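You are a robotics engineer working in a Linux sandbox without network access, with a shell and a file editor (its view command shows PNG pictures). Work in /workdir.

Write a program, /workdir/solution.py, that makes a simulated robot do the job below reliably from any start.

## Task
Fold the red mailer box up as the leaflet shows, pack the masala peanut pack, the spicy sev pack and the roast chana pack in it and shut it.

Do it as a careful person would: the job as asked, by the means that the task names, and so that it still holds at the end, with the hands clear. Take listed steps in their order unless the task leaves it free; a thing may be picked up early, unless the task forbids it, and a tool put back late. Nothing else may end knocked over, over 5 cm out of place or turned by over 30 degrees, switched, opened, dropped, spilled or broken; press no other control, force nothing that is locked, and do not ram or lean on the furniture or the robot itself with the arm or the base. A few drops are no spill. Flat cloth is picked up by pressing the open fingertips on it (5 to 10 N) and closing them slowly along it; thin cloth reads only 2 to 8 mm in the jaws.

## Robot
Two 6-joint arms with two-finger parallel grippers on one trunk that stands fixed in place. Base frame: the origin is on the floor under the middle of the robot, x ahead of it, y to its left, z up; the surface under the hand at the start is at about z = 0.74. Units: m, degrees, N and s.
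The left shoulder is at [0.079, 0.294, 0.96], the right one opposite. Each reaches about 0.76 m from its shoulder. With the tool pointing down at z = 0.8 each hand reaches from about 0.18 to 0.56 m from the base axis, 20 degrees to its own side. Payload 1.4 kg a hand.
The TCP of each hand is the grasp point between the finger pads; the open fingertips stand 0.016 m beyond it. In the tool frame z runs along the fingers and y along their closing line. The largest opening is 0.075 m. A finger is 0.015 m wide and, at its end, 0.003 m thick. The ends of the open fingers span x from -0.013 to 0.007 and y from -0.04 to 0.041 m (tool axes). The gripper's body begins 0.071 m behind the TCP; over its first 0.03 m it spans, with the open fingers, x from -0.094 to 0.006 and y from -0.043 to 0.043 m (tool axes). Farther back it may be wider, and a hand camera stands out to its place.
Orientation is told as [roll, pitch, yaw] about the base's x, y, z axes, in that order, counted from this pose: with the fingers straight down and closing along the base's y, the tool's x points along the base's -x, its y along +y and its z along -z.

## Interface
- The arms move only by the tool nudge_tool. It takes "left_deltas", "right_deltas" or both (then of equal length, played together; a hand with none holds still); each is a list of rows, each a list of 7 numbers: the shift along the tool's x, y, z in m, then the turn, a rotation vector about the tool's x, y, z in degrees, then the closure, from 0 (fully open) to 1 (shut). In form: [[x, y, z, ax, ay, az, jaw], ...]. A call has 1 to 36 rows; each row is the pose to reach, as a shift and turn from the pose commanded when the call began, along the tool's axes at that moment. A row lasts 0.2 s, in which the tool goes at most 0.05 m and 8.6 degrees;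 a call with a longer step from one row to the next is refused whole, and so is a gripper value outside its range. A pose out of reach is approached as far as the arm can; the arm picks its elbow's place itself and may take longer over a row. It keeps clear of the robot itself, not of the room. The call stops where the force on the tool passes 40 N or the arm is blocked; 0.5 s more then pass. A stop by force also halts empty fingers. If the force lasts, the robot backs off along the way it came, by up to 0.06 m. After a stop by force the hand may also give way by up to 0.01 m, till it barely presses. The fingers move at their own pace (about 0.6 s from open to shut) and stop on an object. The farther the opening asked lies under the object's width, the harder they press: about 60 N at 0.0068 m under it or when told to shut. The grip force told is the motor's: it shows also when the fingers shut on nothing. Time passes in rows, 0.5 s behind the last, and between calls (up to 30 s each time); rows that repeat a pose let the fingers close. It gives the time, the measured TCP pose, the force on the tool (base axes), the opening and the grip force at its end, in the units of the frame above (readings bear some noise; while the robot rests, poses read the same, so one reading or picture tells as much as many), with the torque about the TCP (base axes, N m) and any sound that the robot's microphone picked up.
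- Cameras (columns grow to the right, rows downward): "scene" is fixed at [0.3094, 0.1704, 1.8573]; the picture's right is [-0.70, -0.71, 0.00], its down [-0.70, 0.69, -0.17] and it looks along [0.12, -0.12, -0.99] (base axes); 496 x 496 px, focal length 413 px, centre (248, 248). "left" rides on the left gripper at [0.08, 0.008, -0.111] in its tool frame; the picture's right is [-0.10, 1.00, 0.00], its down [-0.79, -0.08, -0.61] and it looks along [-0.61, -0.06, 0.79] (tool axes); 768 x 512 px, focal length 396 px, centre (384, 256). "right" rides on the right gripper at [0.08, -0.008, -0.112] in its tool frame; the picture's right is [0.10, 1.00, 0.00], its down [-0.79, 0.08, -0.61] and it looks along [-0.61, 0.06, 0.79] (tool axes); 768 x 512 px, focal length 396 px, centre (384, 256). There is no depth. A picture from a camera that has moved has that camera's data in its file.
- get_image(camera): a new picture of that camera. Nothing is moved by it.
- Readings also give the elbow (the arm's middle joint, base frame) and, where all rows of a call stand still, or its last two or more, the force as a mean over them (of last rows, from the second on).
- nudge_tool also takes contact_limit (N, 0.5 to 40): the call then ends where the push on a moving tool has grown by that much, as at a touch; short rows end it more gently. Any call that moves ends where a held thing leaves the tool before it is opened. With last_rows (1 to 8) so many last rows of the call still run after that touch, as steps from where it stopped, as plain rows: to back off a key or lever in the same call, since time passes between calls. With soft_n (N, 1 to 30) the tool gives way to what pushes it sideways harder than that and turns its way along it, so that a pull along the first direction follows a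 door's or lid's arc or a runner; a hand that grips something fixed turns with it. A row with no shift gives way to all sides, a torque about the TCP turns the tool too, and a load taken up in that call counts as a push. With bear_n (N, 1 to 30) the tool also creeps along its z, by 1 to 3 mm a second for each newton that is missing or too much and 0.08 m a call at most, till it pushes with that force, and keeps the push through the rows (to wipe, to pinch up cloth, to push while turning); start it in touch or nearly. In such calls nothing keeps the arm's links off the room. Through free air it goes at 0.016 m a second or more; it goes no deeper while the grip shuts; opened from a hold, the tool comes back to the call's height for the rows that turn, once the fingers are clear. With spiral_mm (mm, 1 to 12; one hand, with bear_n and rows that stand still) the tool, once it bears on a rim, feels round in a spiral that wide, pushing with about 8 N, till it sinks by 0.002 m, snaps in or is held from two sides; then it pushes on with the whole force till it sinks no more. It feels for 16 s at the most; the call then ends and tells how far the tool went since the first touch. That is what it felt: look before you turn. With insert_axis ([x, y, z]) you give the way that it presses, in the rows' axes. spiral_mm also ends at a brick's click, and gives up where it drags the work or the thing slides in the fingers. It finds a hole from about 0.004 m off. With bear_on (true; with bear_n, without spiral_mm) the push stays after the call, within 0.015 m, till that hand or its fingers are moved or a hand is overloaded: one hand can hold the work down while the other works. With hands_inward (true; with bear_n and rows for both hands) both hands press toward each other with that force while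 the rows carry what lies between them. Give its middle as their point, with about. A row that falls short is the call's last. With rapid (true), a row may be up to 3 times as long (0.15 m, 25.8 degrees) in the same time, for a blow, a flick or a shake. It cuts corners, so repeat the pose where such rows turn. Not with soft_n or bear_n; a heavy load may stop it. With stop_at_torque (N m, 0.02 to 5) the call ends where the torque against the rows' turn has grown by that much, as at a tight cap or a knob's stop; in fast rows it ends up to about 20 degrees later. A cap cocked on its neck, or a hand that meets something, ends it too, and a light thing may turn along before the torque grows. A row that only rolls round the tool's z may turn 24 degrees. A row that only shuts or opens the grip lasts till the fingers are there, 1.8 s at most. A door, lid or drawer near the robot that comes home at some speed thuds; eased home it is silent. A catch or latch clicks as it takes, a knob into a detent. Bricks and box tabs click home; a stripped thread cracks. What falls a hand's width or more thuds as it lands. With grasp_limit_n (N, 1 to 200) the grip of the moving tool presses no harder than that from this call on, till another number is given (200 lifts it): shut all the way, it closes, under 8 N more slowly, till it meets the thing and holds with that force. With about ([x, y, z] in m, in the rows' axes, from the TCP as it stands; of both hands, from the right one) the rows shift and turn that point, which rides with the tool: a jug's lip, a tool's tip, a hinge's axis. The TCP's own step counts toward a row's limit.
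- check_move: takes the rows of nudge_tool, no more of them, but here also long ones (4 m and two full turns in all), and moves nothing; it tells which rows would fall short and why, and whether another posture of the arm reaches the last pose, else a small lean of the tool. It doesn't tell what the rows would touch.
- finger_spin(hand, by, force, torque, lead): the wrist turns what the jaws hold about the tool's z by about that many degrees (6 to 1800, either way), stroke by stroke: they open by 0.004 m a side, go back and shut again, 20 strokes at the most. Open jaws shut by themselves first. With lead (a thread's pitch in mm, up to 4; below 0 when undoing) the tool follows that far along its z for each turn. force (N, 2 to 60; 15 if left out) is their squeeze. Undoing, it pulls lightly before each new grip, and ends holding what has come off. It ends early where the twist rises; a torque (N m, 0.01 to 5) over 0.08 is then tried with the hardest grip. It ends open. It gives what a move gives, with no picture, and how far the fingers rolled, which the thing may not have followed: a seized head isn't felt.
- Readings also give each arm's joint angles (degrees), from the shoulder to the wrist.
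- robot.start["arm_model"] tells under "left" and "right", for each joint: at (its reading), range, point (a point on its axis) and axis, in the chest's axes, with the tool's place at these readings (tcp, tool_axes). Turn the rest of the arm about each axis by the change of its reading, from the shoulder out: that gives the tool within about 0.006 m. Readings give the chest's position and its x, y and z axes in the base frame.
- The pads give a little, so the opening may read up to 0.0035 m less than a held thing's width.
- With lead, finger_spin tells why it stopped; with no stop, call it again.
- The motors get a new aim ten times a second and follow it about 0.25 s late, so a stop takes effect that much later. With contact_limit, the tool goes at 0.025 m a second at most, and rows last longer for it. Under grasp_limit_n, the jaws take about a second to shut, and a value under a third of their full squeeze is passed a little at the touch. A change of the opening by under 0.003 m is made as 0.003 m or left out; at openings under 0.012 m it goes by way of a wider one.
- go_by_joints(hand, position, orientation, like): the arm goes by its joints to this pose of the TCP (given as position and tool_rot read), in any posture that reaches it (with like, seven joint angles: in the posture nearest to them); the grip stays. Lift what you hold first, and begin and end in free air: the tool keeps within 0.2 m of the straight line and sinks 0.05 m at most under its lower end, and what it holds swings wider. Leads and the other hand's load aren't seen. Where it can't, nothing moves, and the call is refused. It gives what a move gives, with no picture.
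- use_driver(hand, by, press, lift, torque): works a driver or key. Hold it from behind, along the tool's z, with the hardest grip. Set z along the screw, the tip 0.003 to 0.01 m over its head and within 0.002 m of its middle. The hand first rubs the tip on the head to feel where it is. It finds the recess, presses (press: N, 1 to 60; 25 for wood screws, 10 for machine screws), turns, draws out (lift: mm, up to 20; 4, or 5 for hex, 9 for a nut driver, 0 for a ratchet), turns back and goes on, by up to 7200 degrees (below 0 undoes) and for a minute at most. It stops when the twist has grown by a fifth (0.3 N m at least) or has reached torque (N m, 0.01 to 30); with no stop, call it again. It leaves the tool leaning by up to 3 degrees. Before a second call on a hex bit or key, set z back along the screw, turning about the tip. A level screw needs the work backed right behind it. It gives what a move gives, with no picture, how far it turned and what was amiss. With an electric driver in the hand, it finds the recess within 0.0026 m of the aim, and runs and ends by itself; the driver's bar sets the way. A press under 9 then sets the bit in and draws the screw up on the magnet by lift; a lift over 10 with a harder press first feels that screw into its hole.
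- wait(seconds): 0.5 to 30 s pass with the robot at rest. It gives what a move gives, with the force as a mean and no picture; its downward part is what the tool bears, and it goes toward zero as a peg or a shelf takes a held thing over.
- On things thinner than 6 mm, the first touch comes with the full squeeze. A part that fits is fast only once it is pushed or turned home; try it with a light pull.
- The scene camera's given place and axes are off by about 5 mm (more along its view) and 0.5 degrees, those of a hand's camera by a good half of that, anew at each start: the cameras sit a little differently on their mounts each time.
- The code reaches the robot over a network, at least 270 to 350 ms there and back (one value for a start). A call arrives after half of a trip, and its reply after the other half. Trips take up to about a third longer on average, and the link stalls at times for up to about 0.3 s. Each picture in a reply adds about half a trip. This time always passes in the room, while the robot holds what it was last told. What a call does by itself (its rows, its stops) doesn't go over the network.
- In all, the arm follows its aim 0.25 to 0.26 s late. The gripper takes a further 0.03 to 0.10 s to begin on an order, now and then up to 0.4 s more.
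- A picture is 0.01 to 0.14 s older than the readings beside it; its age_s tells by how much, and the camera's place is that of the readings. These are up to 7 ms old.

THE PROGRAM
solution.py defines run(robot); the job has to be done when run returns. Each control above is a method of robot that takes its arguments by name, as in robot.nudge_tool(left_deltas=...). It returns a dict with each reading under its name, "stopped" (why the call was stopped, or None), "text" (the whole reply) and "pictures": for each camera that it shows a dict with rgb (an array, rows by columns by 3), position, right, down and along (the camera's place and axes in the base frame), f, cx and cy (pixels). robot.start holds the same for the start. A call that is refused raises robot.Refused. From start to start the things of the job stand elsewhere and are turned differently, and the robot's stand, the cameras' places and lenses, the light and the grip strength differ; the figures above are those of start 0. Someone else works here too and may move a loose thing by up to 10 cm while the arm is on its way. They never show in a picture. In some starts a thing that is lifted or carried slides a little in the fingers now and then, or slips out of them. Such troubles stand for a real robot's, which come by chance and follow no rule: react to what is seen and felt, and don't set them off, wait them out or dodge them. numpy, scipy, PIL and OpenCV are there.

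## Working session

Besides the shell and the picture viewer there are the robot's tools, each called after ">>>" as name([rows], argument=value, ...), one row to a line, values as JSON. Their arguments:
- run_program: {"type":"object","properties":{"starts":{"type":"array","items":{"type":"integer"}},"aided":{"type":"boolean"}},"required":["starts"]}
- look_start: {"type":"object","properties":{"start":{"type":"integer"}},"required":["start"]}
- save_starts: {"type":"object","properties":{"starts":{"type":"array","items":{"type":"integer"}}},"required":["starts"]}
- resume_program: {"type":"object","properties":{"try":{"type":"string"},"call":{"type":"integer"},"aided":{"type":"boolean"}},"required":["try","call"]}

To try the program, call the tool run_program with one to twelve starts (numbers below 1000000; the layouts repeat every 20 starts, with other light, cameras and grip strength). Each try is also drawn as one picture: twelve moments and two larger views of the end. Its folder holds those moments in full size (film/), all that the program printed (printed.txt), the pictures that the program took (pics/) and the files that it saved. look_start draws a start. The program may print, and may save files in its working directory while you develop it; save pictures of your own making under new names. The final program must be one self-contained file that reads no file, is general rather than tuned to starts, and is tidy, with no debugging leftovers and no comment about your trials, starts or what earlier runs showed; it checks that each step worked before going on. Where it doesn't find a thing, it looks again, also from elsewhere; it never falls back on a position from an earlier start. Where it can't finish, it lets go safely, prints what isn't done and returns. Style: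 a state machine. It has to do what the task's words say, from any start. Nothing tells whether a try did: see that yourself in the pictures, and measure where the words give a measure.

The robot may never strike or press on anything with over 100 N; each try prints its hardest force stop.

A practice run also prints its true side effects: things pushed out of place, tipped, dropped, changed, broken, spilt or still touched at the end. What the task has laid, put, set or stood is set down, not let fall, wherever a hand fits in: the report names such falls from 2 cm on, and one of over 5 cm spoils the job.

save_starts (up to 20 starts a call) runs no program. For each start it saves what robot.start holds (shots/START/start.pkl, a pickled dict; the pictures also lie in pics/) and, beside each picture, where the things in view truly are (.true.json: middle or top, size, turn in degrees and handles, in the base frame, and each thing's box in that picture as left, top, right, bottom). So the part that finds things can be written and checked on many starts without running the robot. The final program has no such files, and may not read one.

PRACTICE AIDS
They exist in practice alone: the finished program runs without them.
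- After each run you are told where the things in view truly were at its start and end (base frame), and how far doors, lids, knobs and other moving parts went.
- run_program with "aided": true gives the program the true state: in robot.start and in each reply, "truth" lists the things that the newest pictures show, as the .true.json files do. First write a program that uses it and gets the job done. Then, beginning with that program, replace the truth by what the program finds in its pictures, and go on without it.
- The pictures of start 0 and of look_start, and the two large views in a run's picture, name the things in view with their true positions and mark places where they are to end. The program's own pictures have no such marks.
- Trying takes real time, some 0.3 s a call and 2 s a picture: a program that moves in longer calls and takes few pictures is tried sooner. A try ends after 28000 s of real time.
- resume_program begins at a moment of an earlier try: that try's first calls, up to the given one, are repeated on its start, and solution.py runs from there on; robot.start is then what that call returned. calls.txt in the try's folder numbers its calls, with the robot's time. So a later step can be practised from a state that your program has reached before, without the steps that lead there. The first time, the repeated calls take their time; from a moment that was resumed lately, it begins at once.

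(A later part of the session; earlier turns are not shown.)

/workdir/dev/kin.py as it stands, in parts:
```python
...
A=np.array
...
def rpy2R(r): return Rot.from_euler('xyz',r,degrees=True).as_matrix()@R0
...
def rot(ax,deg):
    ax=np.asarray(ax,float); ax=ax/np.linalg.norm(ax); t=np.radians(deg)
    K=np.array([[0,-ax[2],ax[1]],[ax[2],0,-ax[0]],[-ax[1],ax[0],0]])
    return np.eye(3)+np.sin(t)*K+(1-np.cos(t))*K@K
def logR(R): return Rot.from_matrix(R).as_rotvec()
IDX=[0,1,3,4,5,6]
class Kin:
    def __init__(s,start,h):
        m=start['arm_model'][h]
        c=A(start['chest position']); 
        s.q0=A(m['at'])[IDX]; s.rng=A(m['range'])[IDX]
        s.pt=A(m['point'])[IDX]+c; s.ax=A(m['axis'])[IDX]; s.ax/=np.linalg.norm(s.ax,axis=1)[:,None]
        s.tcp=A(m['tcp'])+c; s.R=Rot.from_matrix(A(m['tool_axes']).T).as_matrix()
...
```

```bash
cd /workdir && cat > dev/base.py <<'EOF'
class Arms:
    def __init__(s,robot):
        s.r=robot; s.last=robot.start
        s.K={h:Kin(START,h) for h in H}
        s.cmd={h:s.meas(h) for h in H}
        s.jaw={h:1-s.last[h+'_grip_width']/0.075 for h in H}
        s.jaw={h:float(np.clip(v,0,1)) for h,v in s.jaw.items()}
    def meas(s,h): return A(s.last[h+'_position']),rpy2R(s.last[h+'_tool_rot'])
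    def q(s,h): return A(s.last[h+'_joint angles'])[IDX]
    def path(s,wp,step=0.04,ang=8.0,hold=0,tag='',**kw):
        """wp: {hand:[(p,R,jaw),...]} lists of equal length"""
        n=len(next(iter(wp.values()))); rows={h:[] for h in wp}
        cur={h:(*s.cmd[h],s.jaw[h]) for h in wp}
        for i in range(n):
            m=1
            for h in wp:
                p,R,j=wp[h][i]
                m=max(m,int(np.ceil(np.linalg.norm(p-cur[h][0])/step)),int(np.ceil(np.degrees(np.linalg.norm(logR(cur[h][1].T@R)))/ang)))
            for h in wp:
                p,R,j=wp[h][i]; p0,Rr,j0=cur[h]; j=j0 if j is None else j
                rv=logR(Rr.T@R)
                for k in range(1,m+1):
                    rows[h].append((p0+(p-p0)*k/m,Rr@Rot.from_rotvec(rv*k/m).as_matrix(),j0+(j-j0)*k/m))
                cur[h]=(p,R,j)
        for h in wp: rows[h]+=[rows[h][-1]]*hold
        N=len(next(iter(rows.values())))
        for a in range(0,N,36):
            k=dict(kw)
            for h in wp:
                p0,Rr=s.cmd[h]
                k[h+'_deltas']=[[float(x) for x in list(Rr.T@(p-p0))+list(np.degrees(logR(Rr.T@R)))+[j]] for p,R,j in rows[h][a:a+36]]
            r=s.r.nudge_tool(**k); s.last=r
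            short=[x for x in r if 'reach' in x]
            for h in wp:
                p,R,j=rows[h][min(a+36,N)-1]; s.cmd[h]=(p,R); s.jaw[h]=j
                if r['stopped'] or any(x.startswith(h) for x in short): s.cmd[h]=s.meas(h)
            s.show(tag,wp.keys())
            if r['stopped'] or short: break
        return r
    def show(s,tag,hs):
        r=s.last
        for h in hs:
            p,R=s.meas(h); pc,Rc=s.cmd[h]
            print(f"t{r['time']:.1f} {tag} {h[0]} p{np.round(p,4)} e{np.round(1000*(p-pc),1)} eR{np.round(np.degrees(logR(R@Rc.T)),1)} F{r[h+'_wrist_force']} w{r[h+'_grip_width']} g{r[h+'_grip_force']}")
        ex={k:v for k,v in r.items() if not any(k==h+'_'+x for h in H for x in ('position','tool_rot','wrist_force','wrist_torque','grip_width','grip_force','joint angles','elbow')) and k not in('text','time','truth','pictures','chest position','chest axes') and 'allow a turn' not in k and v}
        if ex: print('   ',ex)
    def go(s,h,p,R=None,jaw=None,**kw):
        return s.path({h:[(A(p,float),s.cmd[h][1] if R is None else R,jaw)]},**kw)
    def pic(s,c,name=None):
        r=s.r.get_image(camera=c)
        if name:
            import pickle
            pickle.dump({'pic':r['pictures'][c],'truth':r.get('truth'),'read':{k:v for k,v in s.last.items() if k!='pictures'},'cmd':dict(s.cmd)},open(f'{name}_{c}.pkl','wb'))
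        s.truth=r.get('truth')
        return r['pictures'][c]
H=('left','right')
def frame(z,y):
    z=A(z,float); z/=np.linalg.norm(z); y=A(y,float); y=y-z*(y@z); y/=np.linalg.norm(y)
    return np.c_[np.cross(y,z),y,z]
EOF
cat > dev/mk.sh <<'EOF'
#!/bin/bash
# usage: mk.sh exp.py  -> solution.py
cd /workdir
python3 - "$@" <<'PY'
import sys,pickle
d=pickle.load(open('shots/0/start.pkl','rb'))
S={'arm_model':d['arm_model'],'chest position':d['chest position']}
src=open('dev/kin.py').read()+'\nSTART='+repr(S)+'\nnp.set_printoptions(precision=4,suppress=True,linewidth=200)\n'+open('dev/base.py').read()
for f in sys.argv[1:]: src+='\n'+open(f).read()
open('solution.py','w').write(src)
PY
EOF
chmod +x dev/mk.sh
cat > dev/e1.py <<'EOF'
def run(robot):
    a=Arms(robot)
    a.go('left',[0.58,0.3,0.93],rpy2R([0,-50,0]),0); a.pic('left','leaf1')
    a.go('left',[0.70,0.3,0.93],rpy2R([0,-65,0]),1); a.pic('left','leaf2')
    a.go('left',[0.70,0.38,0.96],rpy2R([0,-70,0]),1); a.pic('left','leaf3')
    a.go('left',[0.70,0.22,0.96],rpy2R([0,-70,0]),1); a.pic('left','leaf4')
    for i,(p,r) in enumerate([([0.45,0.2,0.95],[0,0,0]),([0.36,0.2,0.92],[0,15,0]),([0.42,0.33,0.86],[0,10,0]),([0.38,0.08,0.86],[0,0,0]),([0.30,0.2,0.86],[0,25,0]),([0.58,0.18,0.86],[0,-20,0])]):
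        a.go('left',p,rpy2R(r),1); a.pic('left',f'blank{i}')
    # photograph the right gripper
    a.path({'left':[(A([0.40,0.14,0.95]),rpy2R([0,-60,-60]),1)],'right':[(A([0.50,-0.10,0.93]),rpy2R([0,-30,0]),0)]})
    a.pic('left','g0')
    a.go('right',[0.50,-0.10,0.93],None,1,hold=3); a.pic('left','g1')
    a.go('right',[0.50,-0.10,0.93],rpy2R([0,-30,0])@rot([0,0,1],45),1); a.pic('left','g2')
    a.go('right',[0.50,-0.10,0.93],rpy2R([0,-30,0])@rot([0,0,1],90),1); a.pic('left','g3')
    a.go('right',[0.50,-0.10,0.93],None,0,hold=3); a.pic('left','g4')
    a.go('right',[0.50,-0.10,0.93],rpy2R([0,-30,0])@rot([0,0,1],-70),0); a.pic('left','g5')
    a.go('right',[0.50,-0.10,0.93],None,1,hold=3); a.pic('left','g6')
    a.pic('scene','s')
EOF
dev/mk.sh dev/e1.py
```

```text
(no output)
```

>>> run_program(starts=[0])

```text
start 0: the program ran to its end; ended at 46 s after 35 calls; force stops 0; side effects: none; picture: runs/003_start0/film.png
truly, at the start (base frame, m): red mailer box middle [0.424, 0.196, 0.741], turned -102.0 degrees; masala peanut pack middle [0.352, -0.226, 0.757], turned -77.0 degrees; red mailer box inside top [0.427, 0.195, 0.743], turned -102.0 degrees; spicy sev pack middle [0.426, -0.205, 0.757], turned -74.0 degrees; roast chana pack middle [0.499, -0.184, 0.757], turned -71.0 degrees; red mailer box front wall middle [0.337, 0.214, 0.741], turned to 0.0 degrees (shut 90.0, open 0.0); red mailer box right front ear middle [0.314, 0.101, 0.741], turned to -0.0 degrees (shut 90.0, open 0.0); red mailer box right outer wall middle [0.398, 0.072, 0.741], turned to -0.0 degrees (shut 90.0, open 0.0); red mailer box left front ear middle [0.361, 0.326, 0.741], turned to -0.0 degrees (shut 90.0, open 0.0); red mailer box right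 wall top middle [0.391, 0.037, 0.741], turned to 0.0 degrees (shut 90.0, open 0.0); red mailer box back wall middle [0.511, 0.178, 0.741], turned to -0.0 degrees (shut 90.0, open 0.0); red mailer box left outer wall middle [0.449, 0.319, 0.741], turned to -0.0 degrees (shut 90.0, open 0.0); red mailer box right back ear middle [0.486, 0.065, 0.741], turned to 0.0 degrees (shut 90.0, open 0.0); red mailer box right inner wall middle [0.384, 0.003, 0.741], turned to 0.0 degrees (shut 90.0, open 0.0); red mailer box left wall top middle [0.456, 0.354, 0.741], turned to 0.0 degrees (shut 90.0, open 0.0); red mailer box left back ear middle [0.533, 0.291, 0.741], turned to 0.0 degrees (shut 90.0, open 0.0)
truly, at the end (base frame, m): red mailer box middle [0.424, 0.196, 0.741], turned -102.0 degrees; masala peanut pack middle [0.352, -0.226, 0.757], turned -77.0 degrees; red mailer box inside top [0.427, 0.195, 0.743], turned -102.0 degrees; spicy sev pack middle [0.426, -0.205, 0.757], turned -74.0 degrees; roast chana pack middle [0.499, -0.184, 0.757], turned -71.0 degrees; red mailer box right outer wall middle [0.398, 0.072, 0.741], turned to -0.0 degrees (shut 90.0, open 0.0); red mailer box right front ear middle [0.314, 0.101, 0.741], turned to -0.0 degrees (shut 90.0, open 0.0); red mailer box front wall middle [0.337, 0.214, 0.741], turned to 0.0 degrees (shut 90.0, open 0.0); pack tray middle [0.426, -0.205, 0.747], turned -74.0 degrees; red mailer box right wall top middle [0.391, 0.037, 0.741], turned to 0.0 degrees (shut 90.0, open 0.0); red mailer box right back ear middle [0.486, 0.065, 0.741], turned to 0.0 degrees (shut 90.0, open 0.0); red mailer box back wall middle [0.511, 0.178, 0.741], turned to -0.0 degrees (shut 90.0, open 0.0); red mailer box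 right inner wall middle [0.384, 0.003, 0.741], turned to 0.0 degrees (shut 90.0, open 0.0); red mailer box right lid wing middle [0.575, 0.056, 0.741], turned to 0.0 degrees (shut 90.0, open 0.0); red mailer box left outer wall middle [0.449, 0.319, 0.741], turned to -0.0 degrees (shut 90.0, open 0.0); red mailer box left front ear middle [0.361, 0.326, 0.741], turned to -0.0 degrees (shut 90.0, open 0.0)
truly, parts that move: red mailer box front wall turns from 90 (shut) to 0 (open) degrees: 0 at the start, 0 to 0 on the way, 0 at the end; red mailer box right front ear turns from 90 (shut) to 0 (open) degrees: -0 at the start, -0 to -0 on the way, -0 at the end; red mailer box right outer wall turns from 90 (shut) to 0 (open) degrees: -0 at the start, -0 to -0 on the way, -0 at the end; red mailer box left front ear turns from 90 (shut) to 0 (open) degrees: -0 at the start, -0 to -0 on the way, -0 at the end; red mailer box right wall top turns from 90 (shut) to 0 (open) degrees: 0 at the start, 0 to 0 on the way, 0 at the end; red mailer box back wall turns from 90 (shut) to 0 (open) degrees: -0 at the start, -0 to -0 on the way, -0 at the end; red mailer box left outer wall turns from 90 (shut) to 0 (open) degrees: -0 at the start, -0 to -0 on the way, -0 at the end; red mailer box right back ear turns from 90 (shut) to 0 (open) degrees: 0 at the start, 0 to 0 on the way, 0 at the end
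t2.1  l p[0.5796 0.3004 0.9329] e[-0.4  0.4  2.9] eR[-0.1 -0.   0.2] F[-0.6, -1.2, 0.2] w0.075 g0.0
t4.0  l p[0.6982 0.2996 0.9321] e[-1.8 -0.4  2.1] eR[-0.  -0.2 -0.1] F[-4.2, -1.1, 0.3] w0.0 g42.9
t6.0  l p[0.6986 0.3806 0.9502] e[-1.4  0.6 -9.8] eR[-0.5  1.1  0.3] F[-4.3, -0.5, -0.4] w0.0 g42.9
t8.1  l p[0.7    0.2214 0.9658] e[0.  1.4 5.8] eR[-0.1 -0.6 -0.2] F[-2.7, 0.6, 0.1] w0.0 g42.5
t11.2  l p[0.4514 0.2022 0.9512] e[1.4 2.2 1.2] eR[-0.1 -0.6 -0. ] F[3.3, -0.6, 1.0] w0.0 g42.8
t13.2  l p[0.3603 0.2019 0.9191] e[ 0.3  1.9 -0.9] eR[ 0.2 -0.  -0.4] F[2.8, 0.1, 0.0] w0.0 g42.9
t15.3  l p[0.4176 0.33   0.8614] e[-2.4  0.   1.4] eR[-0.3 -0.   0.2] F[-3.3, -0.1, -0.1] w0.0 g43.0
t18.0  l p[0.3791 0.0804 0.862 ] e[-0.9  0.4  2. ] eR[-0.4 -0.2 -0.4] F[-2.9, 2.5, -0.5] w0.0 g42.9
t20.0  l p[0.3019 0.1995 0.8591] e[ 1.9 -0.5 -0.9] eR[ 0.1 -0.4 -0.1] F[2.5, -0.9, -0.5] w0.0 g42.9
t23.0  l p[0.5775 0.176  0.8606] e[-2.5 -4.   0.6] eR[-0.3  0.  -0.2] F[-5.3, 1.7, -0.3] w0.0 g43.3
t26.7  l p[0.4003 0.14   0.9489] e[ 0.3  0.  -1.1] eR[0.1 0.5 0.3] F[2.3, -1.0, -0.2] w0.0 g42.6
t26.7  r p[ 0.4991 -0.1007  0.9311] e[-0.9 -0.7  1.1] eR[0.1 0.3 0.3] F[-4.1, -2.5, -1.5] w0.075 g0.1
t29.4  r p[ 0.5002 -0.1004  0.9296] e[ 0.2 -0.4 -0.4] eR[ 0.1 -0.2 -0. ] F[-0.1, 0.5, -0.2] w0.0 g43.1
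    {'left_mean force': [0.57, -0.26, 0.21], 'right_mean force': [0.4, 0.05, 0.03]}
t31.9  r p[ 0.4994 -0.0997  0.9271] e[-0.6  0.3 -2.9] eR[-0.4  0.5  0.3] F[0.9, 1.2, 0.6] w0.0 g43.5
t34.4  r p[ 0.5003 -0.101   0.9269] e[ 0.3 -1.  -3.1] eR[-0.1  0.5  0.1] F[2.7, 0.7, 0.7] w0.0 g43.4
t37.1  r p[ 0.5    -0.1001  0.9273] e[ 0.  -0.1 -2.7] eR[-0.2  0.2  0.1] F[1.8, 0.2, 0.6] w0.075 g0.1
    {'left_mean force': [0.58, -0.47, 0.06], 'right_mean force': [1.26, 0.17, 0.32]}
t42.5  r p[ 0.5006 -0.1006  0.9269] e[ 0.6 -0.6 -3.1] eR[ 0.   0.5 -0.3] F[3.1, 3.4, 0.4] w0.075 g0.0
t45.0  r p[ 0.4998 -0.1012  0.9272] e[-0.2 -1.2 -2.8] eR[-0.1  0.4 -0.1] F[0.2, 0.2, 0.4] w0.0 g43.2
    {'left_mean force': [0.59, -0.08, -0.1], 'right_mean force': [0.25, 0.08, 0.07]}
```

```bash
cd /workdir && cat > dev/mont.py <<'EOF'
import sys,pickle,glob,os,numpy as np,cv2
# usage: mont.py out cols scale files...
out,cols,sc=sys.argv[1],int(sys.argv[2]),float(sys.argv[3])
ims=[]
for f in sys.argv[4:]:
    if f.endswith('.pkl'): im=pickle.load(open(f,'rb'))['pic']['rgb'][:,:,::-1]
    else: im=cv2.imread(f)
    if im.shape[1]==768: im=im[::-1,::-1]
    im=cv2.resize(np.ascontiguousarray(im),None,fx=sc,fy=sc,interpolation=cv2.INTER_AREA if sc<1 else cv2.INTER_CUBIC)
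    cv2.putText(im,os.path.basename(f)[:-4],(4,14),0,0.5,(0,255,255),1)
    ims.append(im)
h=max(i.shape[0] for i in ims); w=max(i.shape[1] for i in ims)
rows=(len(ims)+cols-1)//cols
W=np.zeros((rows*h,cols*w,3),np.uint8)
for k,im in enumerate(ims): W[k//cols*h:k//cols*h+im.shape[0],k%cols*w:k%cols*w+im.shape[1]]=im
cv2.imwrite(out,W)
EOF
R=runs/003_start0; ls $R; python3 dev/mont.py pics/a.png 2 1 $R/leaf*.pkl; python3 dev/mont.py pics/b.png 3 0.8 $R/blank*.pkl; python3 dev/mont.py pics/c.png 3 0.8 $R/g*.pkl
```

```text
blank0_left.pkl
blank1_left.pkl
blank2_left.pkl
blank3_left.pkl
blank4_left.pkl
blank5_left.pkl
calls.txt
film
film.png
g0_left.pkl
g1_left.pkl
g2_left.pkl
g3_left.pkl
g4_left.pkl
g5_left.pkl
g6_left.pkl
leaf1_left.pkl
leaf2_left.pkl
leaf3_left.pkl
leaf4_left.pkl
pics
printed.txt
s_scene.pkl
solution.py
```

View /workdir/pics/a.png

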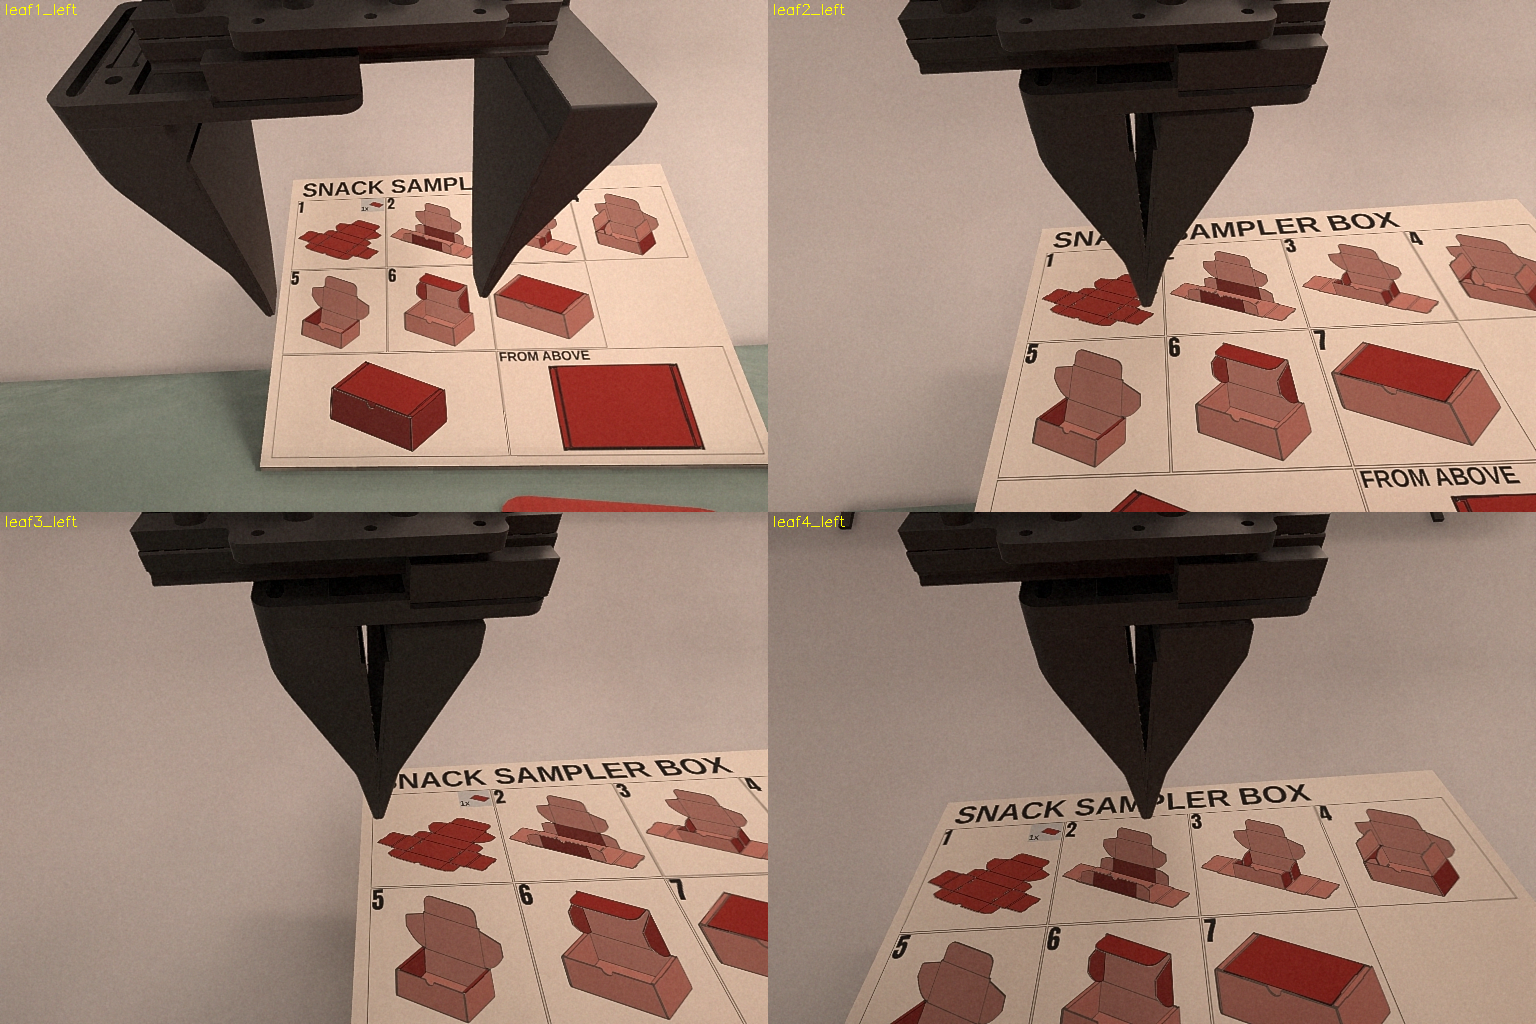

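View /workdir/pics/b.png

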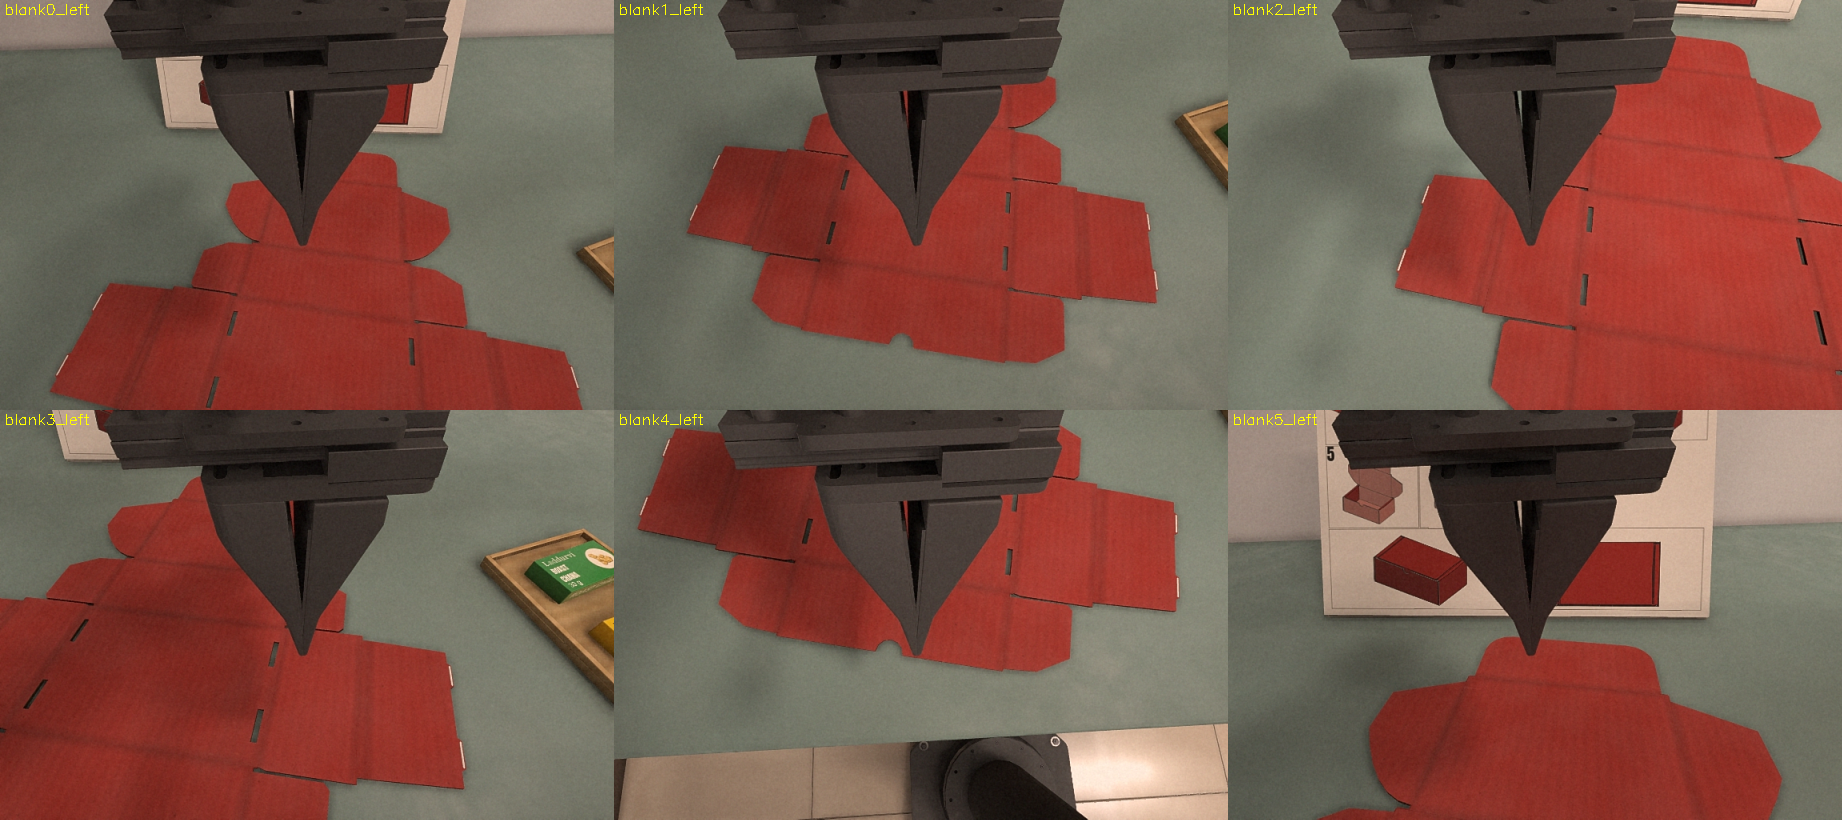

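View /workdir/pics/c.png

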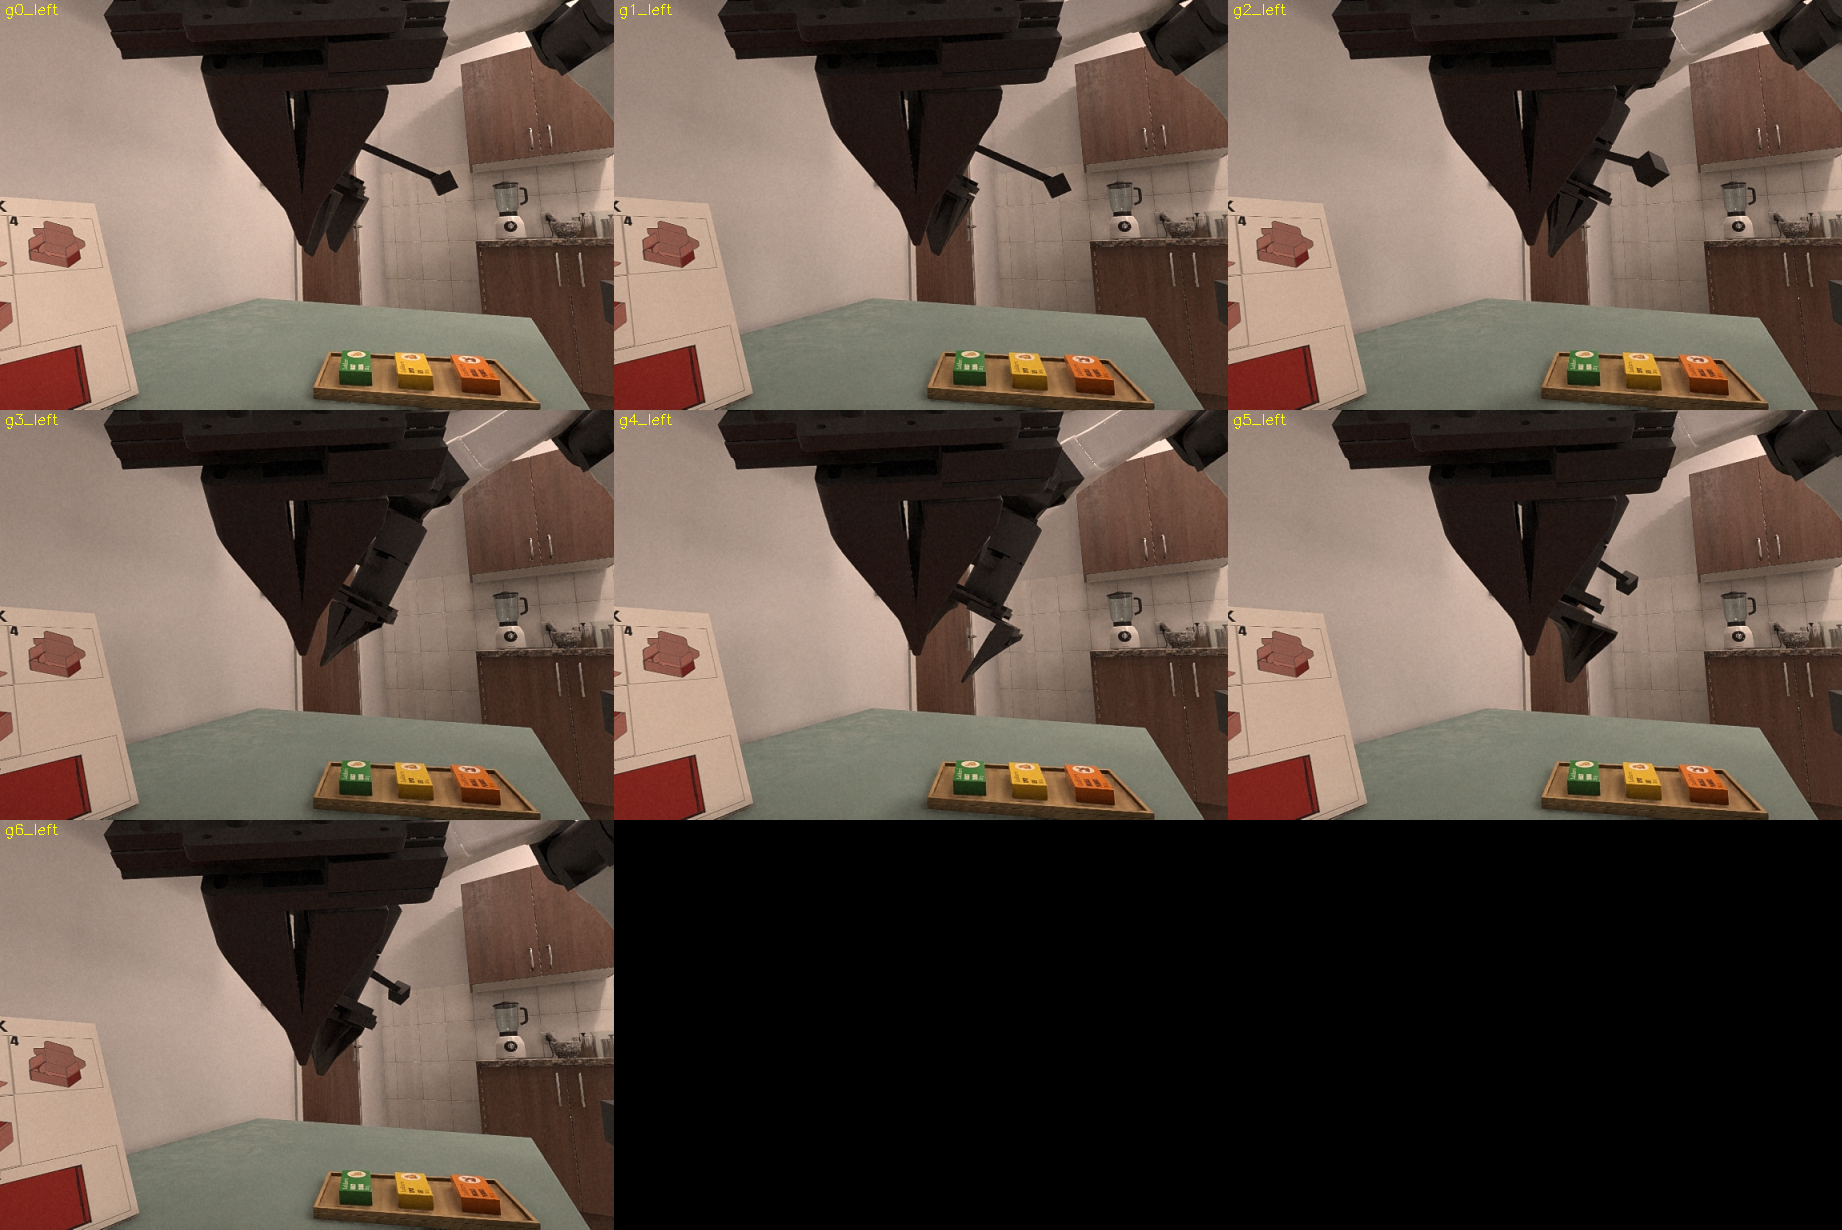

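```bash
cd /workdir && cat > /tmp/t.py <<'EOF'
import json,numpy as np,collections
np.set_printoptions(precision=1,suppress=True)
acc=collections.defaultdict(lambda: collections.defaultdict(list))
for i in range(20):
    T={}
    for c in ['scene','left','right']:
        for t in json.load(open(f'shots/{i}/pics/000_{c}.true.json'))['things']: T[t['name']]=t
    b=T['red mailer box']; th=np.radians(b['yaw']+90); c=np.array(b['centre']); c[2]=0.74
    R=np.array([[np.cos(th),-np.sin(th),0],[np.sin(th),np.cos(th),0],[0,0,1]])
    for n,t in T.items():
        if 'mailer' in n:
            for k in ('centre','pivot','top'):
                if k in t: acc[n][k].append(R.T@(np.array(t[k])-c)*1000)
            if 'handles' in t: acc[n]['h'].append(R.T@(np.array(t['handles'][0])-c)*1000)
        elif 'pack' not in n or 'tray' in n: print(i,t)
for n in sorted(acc):
    print(n,{k:(np.mean(v,0),len(v)) for k,v in acc[n].items()})
EOF
python3 /tmp/t.py | cut -c1-260
```

```text
1 {'name': 'pack tray', 'centre': [0.436, -0.165, 0.747], 'size': [0.13, 0.25, 0.014], 'yaw': -96.0, 'tilt': 0, 'foot_top_z': [0.74, 0.754], 'box': [252, 71, 428, 337]}
2 {'name': 'pack tray', 'centre': [0.432, -0.159, 0.747], 'size': [0.13, 0.25, 0.014], 'yaw': -75.0, 'tilt': 0, 'foot_top_z': [0.74, 0.754], 'box': [258, 0, 476, 282]}
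3 {'name': 'pack tray', 'centre': [0.46, -0.194, 0.747], 'size': [0.13, 0.25, 0.014], 'yaw': -63.0, 'tilt': 0, 'foot_top_z': [0.74, 0.754], 'box': [618, 150, 768, 366]}
7 {'name': 'pack tray', 'centre': [0.401, -0.184, 0.747], 'size': [0.13, 0.25, 0.014], 'yaw': -114.0, 'tilt': 0, 'foot_top_z': [0.74, 0.754], 'box': [276, 0, 568, 250]}
13 {'name': 'pack tray', 'centre': [0.45, -0.18, 0.747], 'size': [0.13, 0.25, 0.014], 'yaw': -78.0, 'tilt': 0, 'foot_top_z': [0.74, 0.754], 'box': [298, 45, 477, 303]}
14 {'name': 'pack tray', 'centre': [0.417, -0.188, 0.747], 'size': [0.13, 0.25, 0.014], 'yaw': -98.0, 'tilt': 0, 'foot_top_z': [0.74, 0.754], 'box': [283, 0, 503, 296]}
16 {'name': 'pack tray', 'centre': [0.437, -0.166, 0.747], 'size': [0.13, 0.25, 0.014], 'yaw': -115.0, 'tilt': 0, 'foot_top_z': [0.74, 0.754], 'box': [278, 0, 535, 301]}
18 {'name': 'pack tray', 'centre': [0.438, -0.185, 0.747], 'size': [0.13, 0.25, 0.014], 'yaw': -86.0, 'tilt': 0, 'foot_top_z': [0.74, 0.754], 'box': [367, 0, 568, 290]}
red mailer box {'centre': (array([0., 0., 1.]), 20)}
red mailer box back wall {'centre': (array([89.2,  0.2,  1. ]), 20), 'pivot': (array([56.5,  0.2,  1. ]), 20)}
red mailer box front wall {'centre': (array([-88.7,   0. ,   1. ]), 20), 'pivot': (array([-56.4,   0. ,   1. ]), 20)}
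red mailer box inside {'top': (array([4.1, 0.1, 3. ]), 20)}
red mailer box left back ear {'centre': (array([ 87.5, 115.1,   1. ]), 10), 'pivot': (array([89.8, 90.1,  1. ]), 10), 'h': (array([ 83.5, 134.5,   1. ]), 10)}
red mailer box left front ear {'centre': (array([-87.7, 114.9,   1. ]), 20), 'pivot': (array([-89.8,  89.8,   1. ]), 20), 'h': (array([-83.8, 134.4,   1. ]), 20)}
red mailer box left inner wall {'centre': (array([ -0.2, 197.4,   1. ]), 5), 'pivot': (array([ -0.3, 165.4,   1. ]), 5), 'h': (array([  0.1, 221.4,   1. ]), 5)}
red mailer box left outer wall {'centre': (array([ -0., 126.,   1.]), 20), 'pivot': (array([-0.1, 93.3,  1. ]), 20)}
red mailer box left wall top {'centre': (array([ -0.2, 161.8,   1. ]), 15), 'pivot': (array([ -0.3, 158.4,   1. ]), 15)}
red mailer box lid {'centre': (array([176.2,  -0.2,   1. ]), 2), 'pivot': (array([121.7,  -0.4,   1. ]), 2)}
red mailer box right back ear {'centre': (array([  87.8, -114.9,    1. ]), 20), 'pivot': (array([ 89.9, -89.7,   1. ]), 20), 'h': (array([  83.9, -134.3,    1. ]), 20)}
red mailer box right front ear {'centre': (array([ -87.6, -114.9,    1. ]), 20), 'pivot': (array([-89.7, -89.9,   1. ]), 20), 'h': (array([ -83.6, -134.3,    1. ]), 20)}
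red mailer box right inner wall {'centre': (array([   0.4, -197. ,    1. ]), 15), 'pivot': (array([   0.1, -165.1,    1. ]), 15), 'h': (array([   0.3, -221.3,    1. ]), 15)}
red mailer box right lid wing {'centre': (array([ 176.8, -105.6,    1. ]), 6), 'pivot': (array([175.2, -81.6,   1. ]), 6), 'h': (array([ 188.1, -129.5,    1. ]), 6)}
red mailer box right outer wall {'centre': (array([   0.2, -126. ,    1. ]), 20), 'pivot': (array([  0.3, -93.2,   1. ]), 20)}
red mailer box right wall top {'centre': (array([   0.3, -161.8,    1. ]), 19), 'pivot': (array([   0.3, -158.2,    1. ]), 19)}
```

```bash
cd /workdir && cat > dev/vis.py <<'EOF'
import numpy as np,cv2,pickle
A=np.array
def camof(p): return A(p['position'],float),np.c_[p['right'],p['down'],p['along']],p['f'],p['cx'],p['cy']
def proj(cam,P):
    c,R,f,cx,cy=cam; q=(np.asarray(P)-c)@R
    return np.stack([cx+f*q[...,0]/q[...,2],cy+f*q[...,1]/q[...,2]],-1)
def Rz(d):
    t=np.radians(d); return A([[np.cos(t),-np.sin(t),0],[np.sin(t),np.cos(t),0],[0,0,1]])
def rectify(im,cam,o,th,z=0.7427,X=(-140,300),Y=(-250,250),s=2):
    xs=np.arange(X[1],X[0],-1/s)/1000; ys=np.arange(Y[1],Y[0],-1/s)/1000
    XX,YY=np.meshgrid(xs,ys,indexing='ij')
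    P=np.stack([XX,YY,0*XX],-1)@Rz(th).T+A([o[0],o[1],z])
    uv=proj(cam,P).astype(np.float32)-0.5
    return cv2.remap(im,uv[...,0],uv[...,1],cv2.INTER_CUBIC)
EOF
cat > /tmp/t.py <<'EOF'
import sys; sys.path.insert(0,'dev')
from vis import *
import json
ims=[]
im=cv2.imread('runs/002_start0/pics/017_scene.png'); p=json.load(open('runs/002_start0/pics/017_scene.json'))
ims.append(rectify(im,camof(p),(0.424,0.196),-11.7,s=1.2))
for k in (0,1,3,4,5):
    p=pickle.load(open(f'runs/003_start0/blank{k}_left.pkl','rb'))['pic']
    ims.append(rectify(p['rgb'][:,:,::-1].copy(),camof(p),(0.424,0.196),-11.7,s=1.2))
for im in ims:
    for x in (-56.4,56.4,121.7): cv2.line(im,(0,int((300-x)*1.2)),(1000,int((300-x)*1.2)),(0,255,255),1)
    for y in (-93.2,93.2,-229,229): cv2.line(im,(int((250-y)*1.2),0),(int((250-y)*1.2),1000),(0,255,255),1)
cv2.imwrite('pics/a.png',np.vstack([np.hstack(ims[:3]),np.hstack(ims[3:])]))
EOF
python3 /tmp/t.py
```

```text
(no output)
```

View /workdir/pics/a.png

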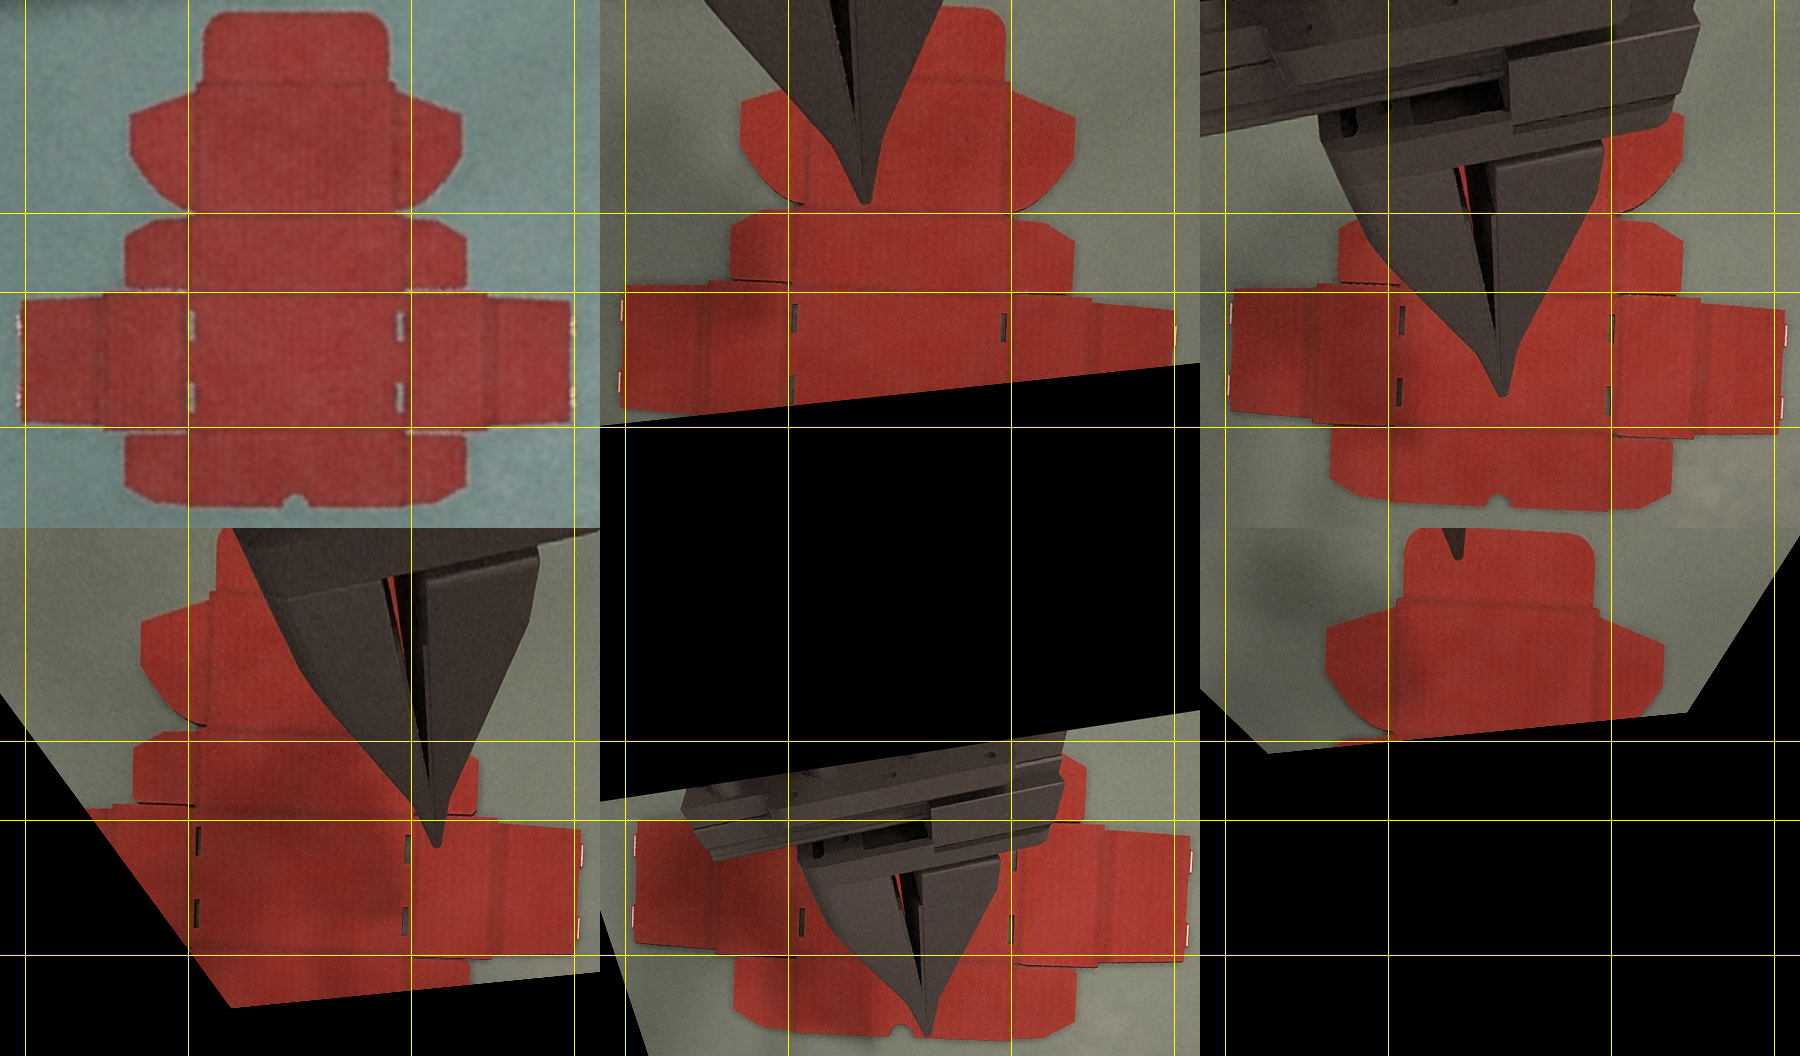

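```bash
cd /workdir && cat > /tmp/t.py <<'EOF'
import sys; sys.path.insert(0,'dev')
from vis import *
from kin import *
import json
from scipy.ndimage import map_coordinates
half=[(-111.6,0),(-114.5,7),(-121.6,10),(-121.6,89.8),(-119.5,89.8),(-119.5,120),(-105,142),(-60,142),(-60,93),(-56.4,93),(-56.4,158.3),(-52.5,158.3),(-52.5,228.5),(52.5,228.5),(52.5,158.3),(56.4,158.3),(56.4,93),(60,93),(60,142),(105,142),(119.5,120),(119.5,89.8),(121.7,89.8),(122,82),(127,100),(145,122),(170,137),(203,137),(222,82),(230.7,82),(230.7,77),(272,77),(284,72),(289.5,60),(289.5,0)]
poly=A(half+[(x,-y) for x,y in half[::-1][1:-1]])
pts=[];nrm=[]
for a,b in zip(poly,np.roll(poly,-1,0)):
    L=np.linalg.norm(b-a)
    if L<15: continue
    if abs(a[0])in(60,56.4) and a[0]==b[0] and max(abs(a[1]),abs(b[1]))<160: continue
    if a[0]>121.7 and b[0]>121.7 and max(a[0],b[0])<171: continue
    for t in np.arange(4,L-4,2): pts.append(a+(b-a)*t/L); nrm.append(A([-(b-a)[1],(b-a)[0]])/L)
for sx in(-1,1):
  for sy in (-1,1):
    for t in np.arange(20,38,2):
        pts.append((sx*t,sy*84.5)); nrm.append((0,sy)); pts.append((sx*t,sy*89)); nrm.append((0,-sy))
pts=np.c_[A(pts),np.zeros(len(pts))]/1000; nrm=np.c_[A(nrm),np.zeros(len(nrm))]
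def red(im):
    im=cv2.GaussianBlur(im.astype(np.float32),(0,0),0.7); return (im[...,0]-im[...,1])
def fit(im,cam,o,th):
    c,R,f,cx,cy=cam
    P=pts@Rz(th).T+A([o[0],o[1],0.7427]); N=nrm@Rz(th).T
    rd=red(im); g=im.astype(float); tab=cv2.GaussianBlur(((g[...,1]>g[...,0]-5)&(g[...,1]>55)).astype(np.float32),(0,0),1)
    for rad in (25,20,12,8,5,3,3):
        cm=(c,R,f,cx,cy); uv=proj(cm,P); n=proj(cm,P+N*1e-3)-uv; t=proj(cm,P+np.cross(N,[0,0,1])*1e-3)-uv
        m=np.c_[t[:,1],-t[:,0]]; m/=np.linalg.norm(m,axis=1)[:,None]; m*=np.sign((m*n).sum(1))[:,None]
        s=np.arange(-rad,rad+.01,0.25); S=uv[:,None]+m[:,None]*s[None,:,None]-0.5
        smp=lambda I,S: map_coordinates(I,[S[...,1],S[...,0]],order=1,cval=np.nan)
        gr=smp(rd,S-m[:,None])-smp(rd,S+m[:,None]); gr=np.where(smp(tab,S+2*m[:,None])>0.5,gr,0); gr=np.nan_to_num(gr)
        k=gr.argmax(1); ok=gr.max(1)>25; d=s[k]; tgt=uv+m*d[:,None]
        for it in range(5):
            def res(x): return ((proj((c+x[:3],Rot.from_rotvec(x[3:]).as_matrix()@R,f,cx,cy),P[ok])-tgt[ok])*m[ok]).sum(1)
            r0=res(np.zeros(6)); J=np.stack([(res(np.eye(6)[i]*1e-5)-r0)/1e-5 for i in range(6)],1)
            w=1/(1+(r0/(rad/4))**2); x=-np.linalg.solve(J.T@(J*w[:,None])+np.eye(6)*1e-1,J.T@(w*r0))
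            c=c+x[:3]; R=Rot.from_rotvec(x[3:]).as_matrix()@R
    return (c,R,f,cx,cy),ok.sum(),np.median(np.abs(r0))
np.set_printoptions(precision=1,suppress=True)
st=[]
for k in range(6):
    D=pickle.load(open(f'runs/003_start0/blank{k}_left.pkl','rb')); p=D['pic']; cam=camof(p)
    c2,n,e=fit(p['rgb'],cam,(0.4238,0.196),-11.7)
    dR=c2[1]@cam[1].T; tcp=A(D['read']['left_position']); t2=c2[0]+dR@(tcp-cam[0])
    print(k,n,round(e,2),'dcam',1000*(c2[0]-cam[0]),'dR',np.degrees(logR(dR)),'dtcp',1000*(t2-tcp),D['read']['left_joint angles'])
    im=rectify(p['rgb'][:,:,::-1].copy(),c2,(0.4238,0.196),-11.7,s=4).astype(float)
    m=(im.sum(2)>0)&((im[...,2]>im[...,1]+35)|((im[...,1]>im[...,2]-5)&(im[...,1]>60))|(im[...,1]>120))
    m=cv2.morphologyEx(m.astype(np.uint8),cv2.MORPH_CLOSE,np.ones((25,25)))>0
    im[~m]=np.nan; st+=[im[:,:1000].astype(np.float32),im[:,::-1][:,:1000].astype(np.float32)]
M=np.nan_to_num(np.nanmedian(A(st),0)).astype(np.uint8)
for x,y in half: cv2.circle(M,(int((250-y)*4),int((300-x)*4)),2,(0,255,255),-1)
for y in range(0,250,10): cv2.line(M,((250-y)*4,0),((250-y)*4,10),(255,255,255)); 
for x in range(-140,300,10): cv2.line(M,(0,(300-x)*4),(10,(300-x)*4),(255,255,255)); 
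cv2.imwrite('pics/a.png',M)
EOF
python3 /tmp/t.py 2>&1 | grep -v -i warn
```

```text
0 353 0.49 dcam [ 7.3 -6.3  1.1] dR [0.3 1.7 2.6] dtcp [ 4.3 -2.1 -1.3] [12.7, 41.1, 0.0, 55.2, 83.1, 90.0, 12.7]
1 457 0.52 dcam [ 3.5 -4.2 -0.6] dR [0.6 0.5 2.5] dtcp [ 2.6 -0.7 -1.1] [14.4, 34.0, 0.0, 78.6, 82.0, 86.6, 13.6]
2 256 0.5 dcam [ 4.  -8.4  0.4] dR [0.2 0.6 2.5] dtcp [ 3.  -5.3 -0.2] [-4.1, 42.9, 0.0, 75.3, 71.8, 90.4, -3.9]
3 263 0.27 dcam [ 4.7 -4.1  0.3] dR [0.5 1.3 2.4] dtcp [ 2.5  0.2 -1.5] [31.1, 37.3, 0.0, 82.0, 60.4, 89.7, 30.7]
4 387 0.5 dcam [ 3.2 -5.  -1.7] dR [1.  0.  2.4] dtcp [ 3.4 -1.6 -1.8] [16.0, 35.0, 0.0, 96.2, 72.5, 83.5, 14.6]
5 169 0.45 dcam [ 2.1 14.6 -5.3] dR [-3.5  1.1 -0.5] dtcp [ 0.5  8.9 -6.7] [13.8, 56.4, 0.0, 48.4, 55.7, 94.3, 12.9]
```

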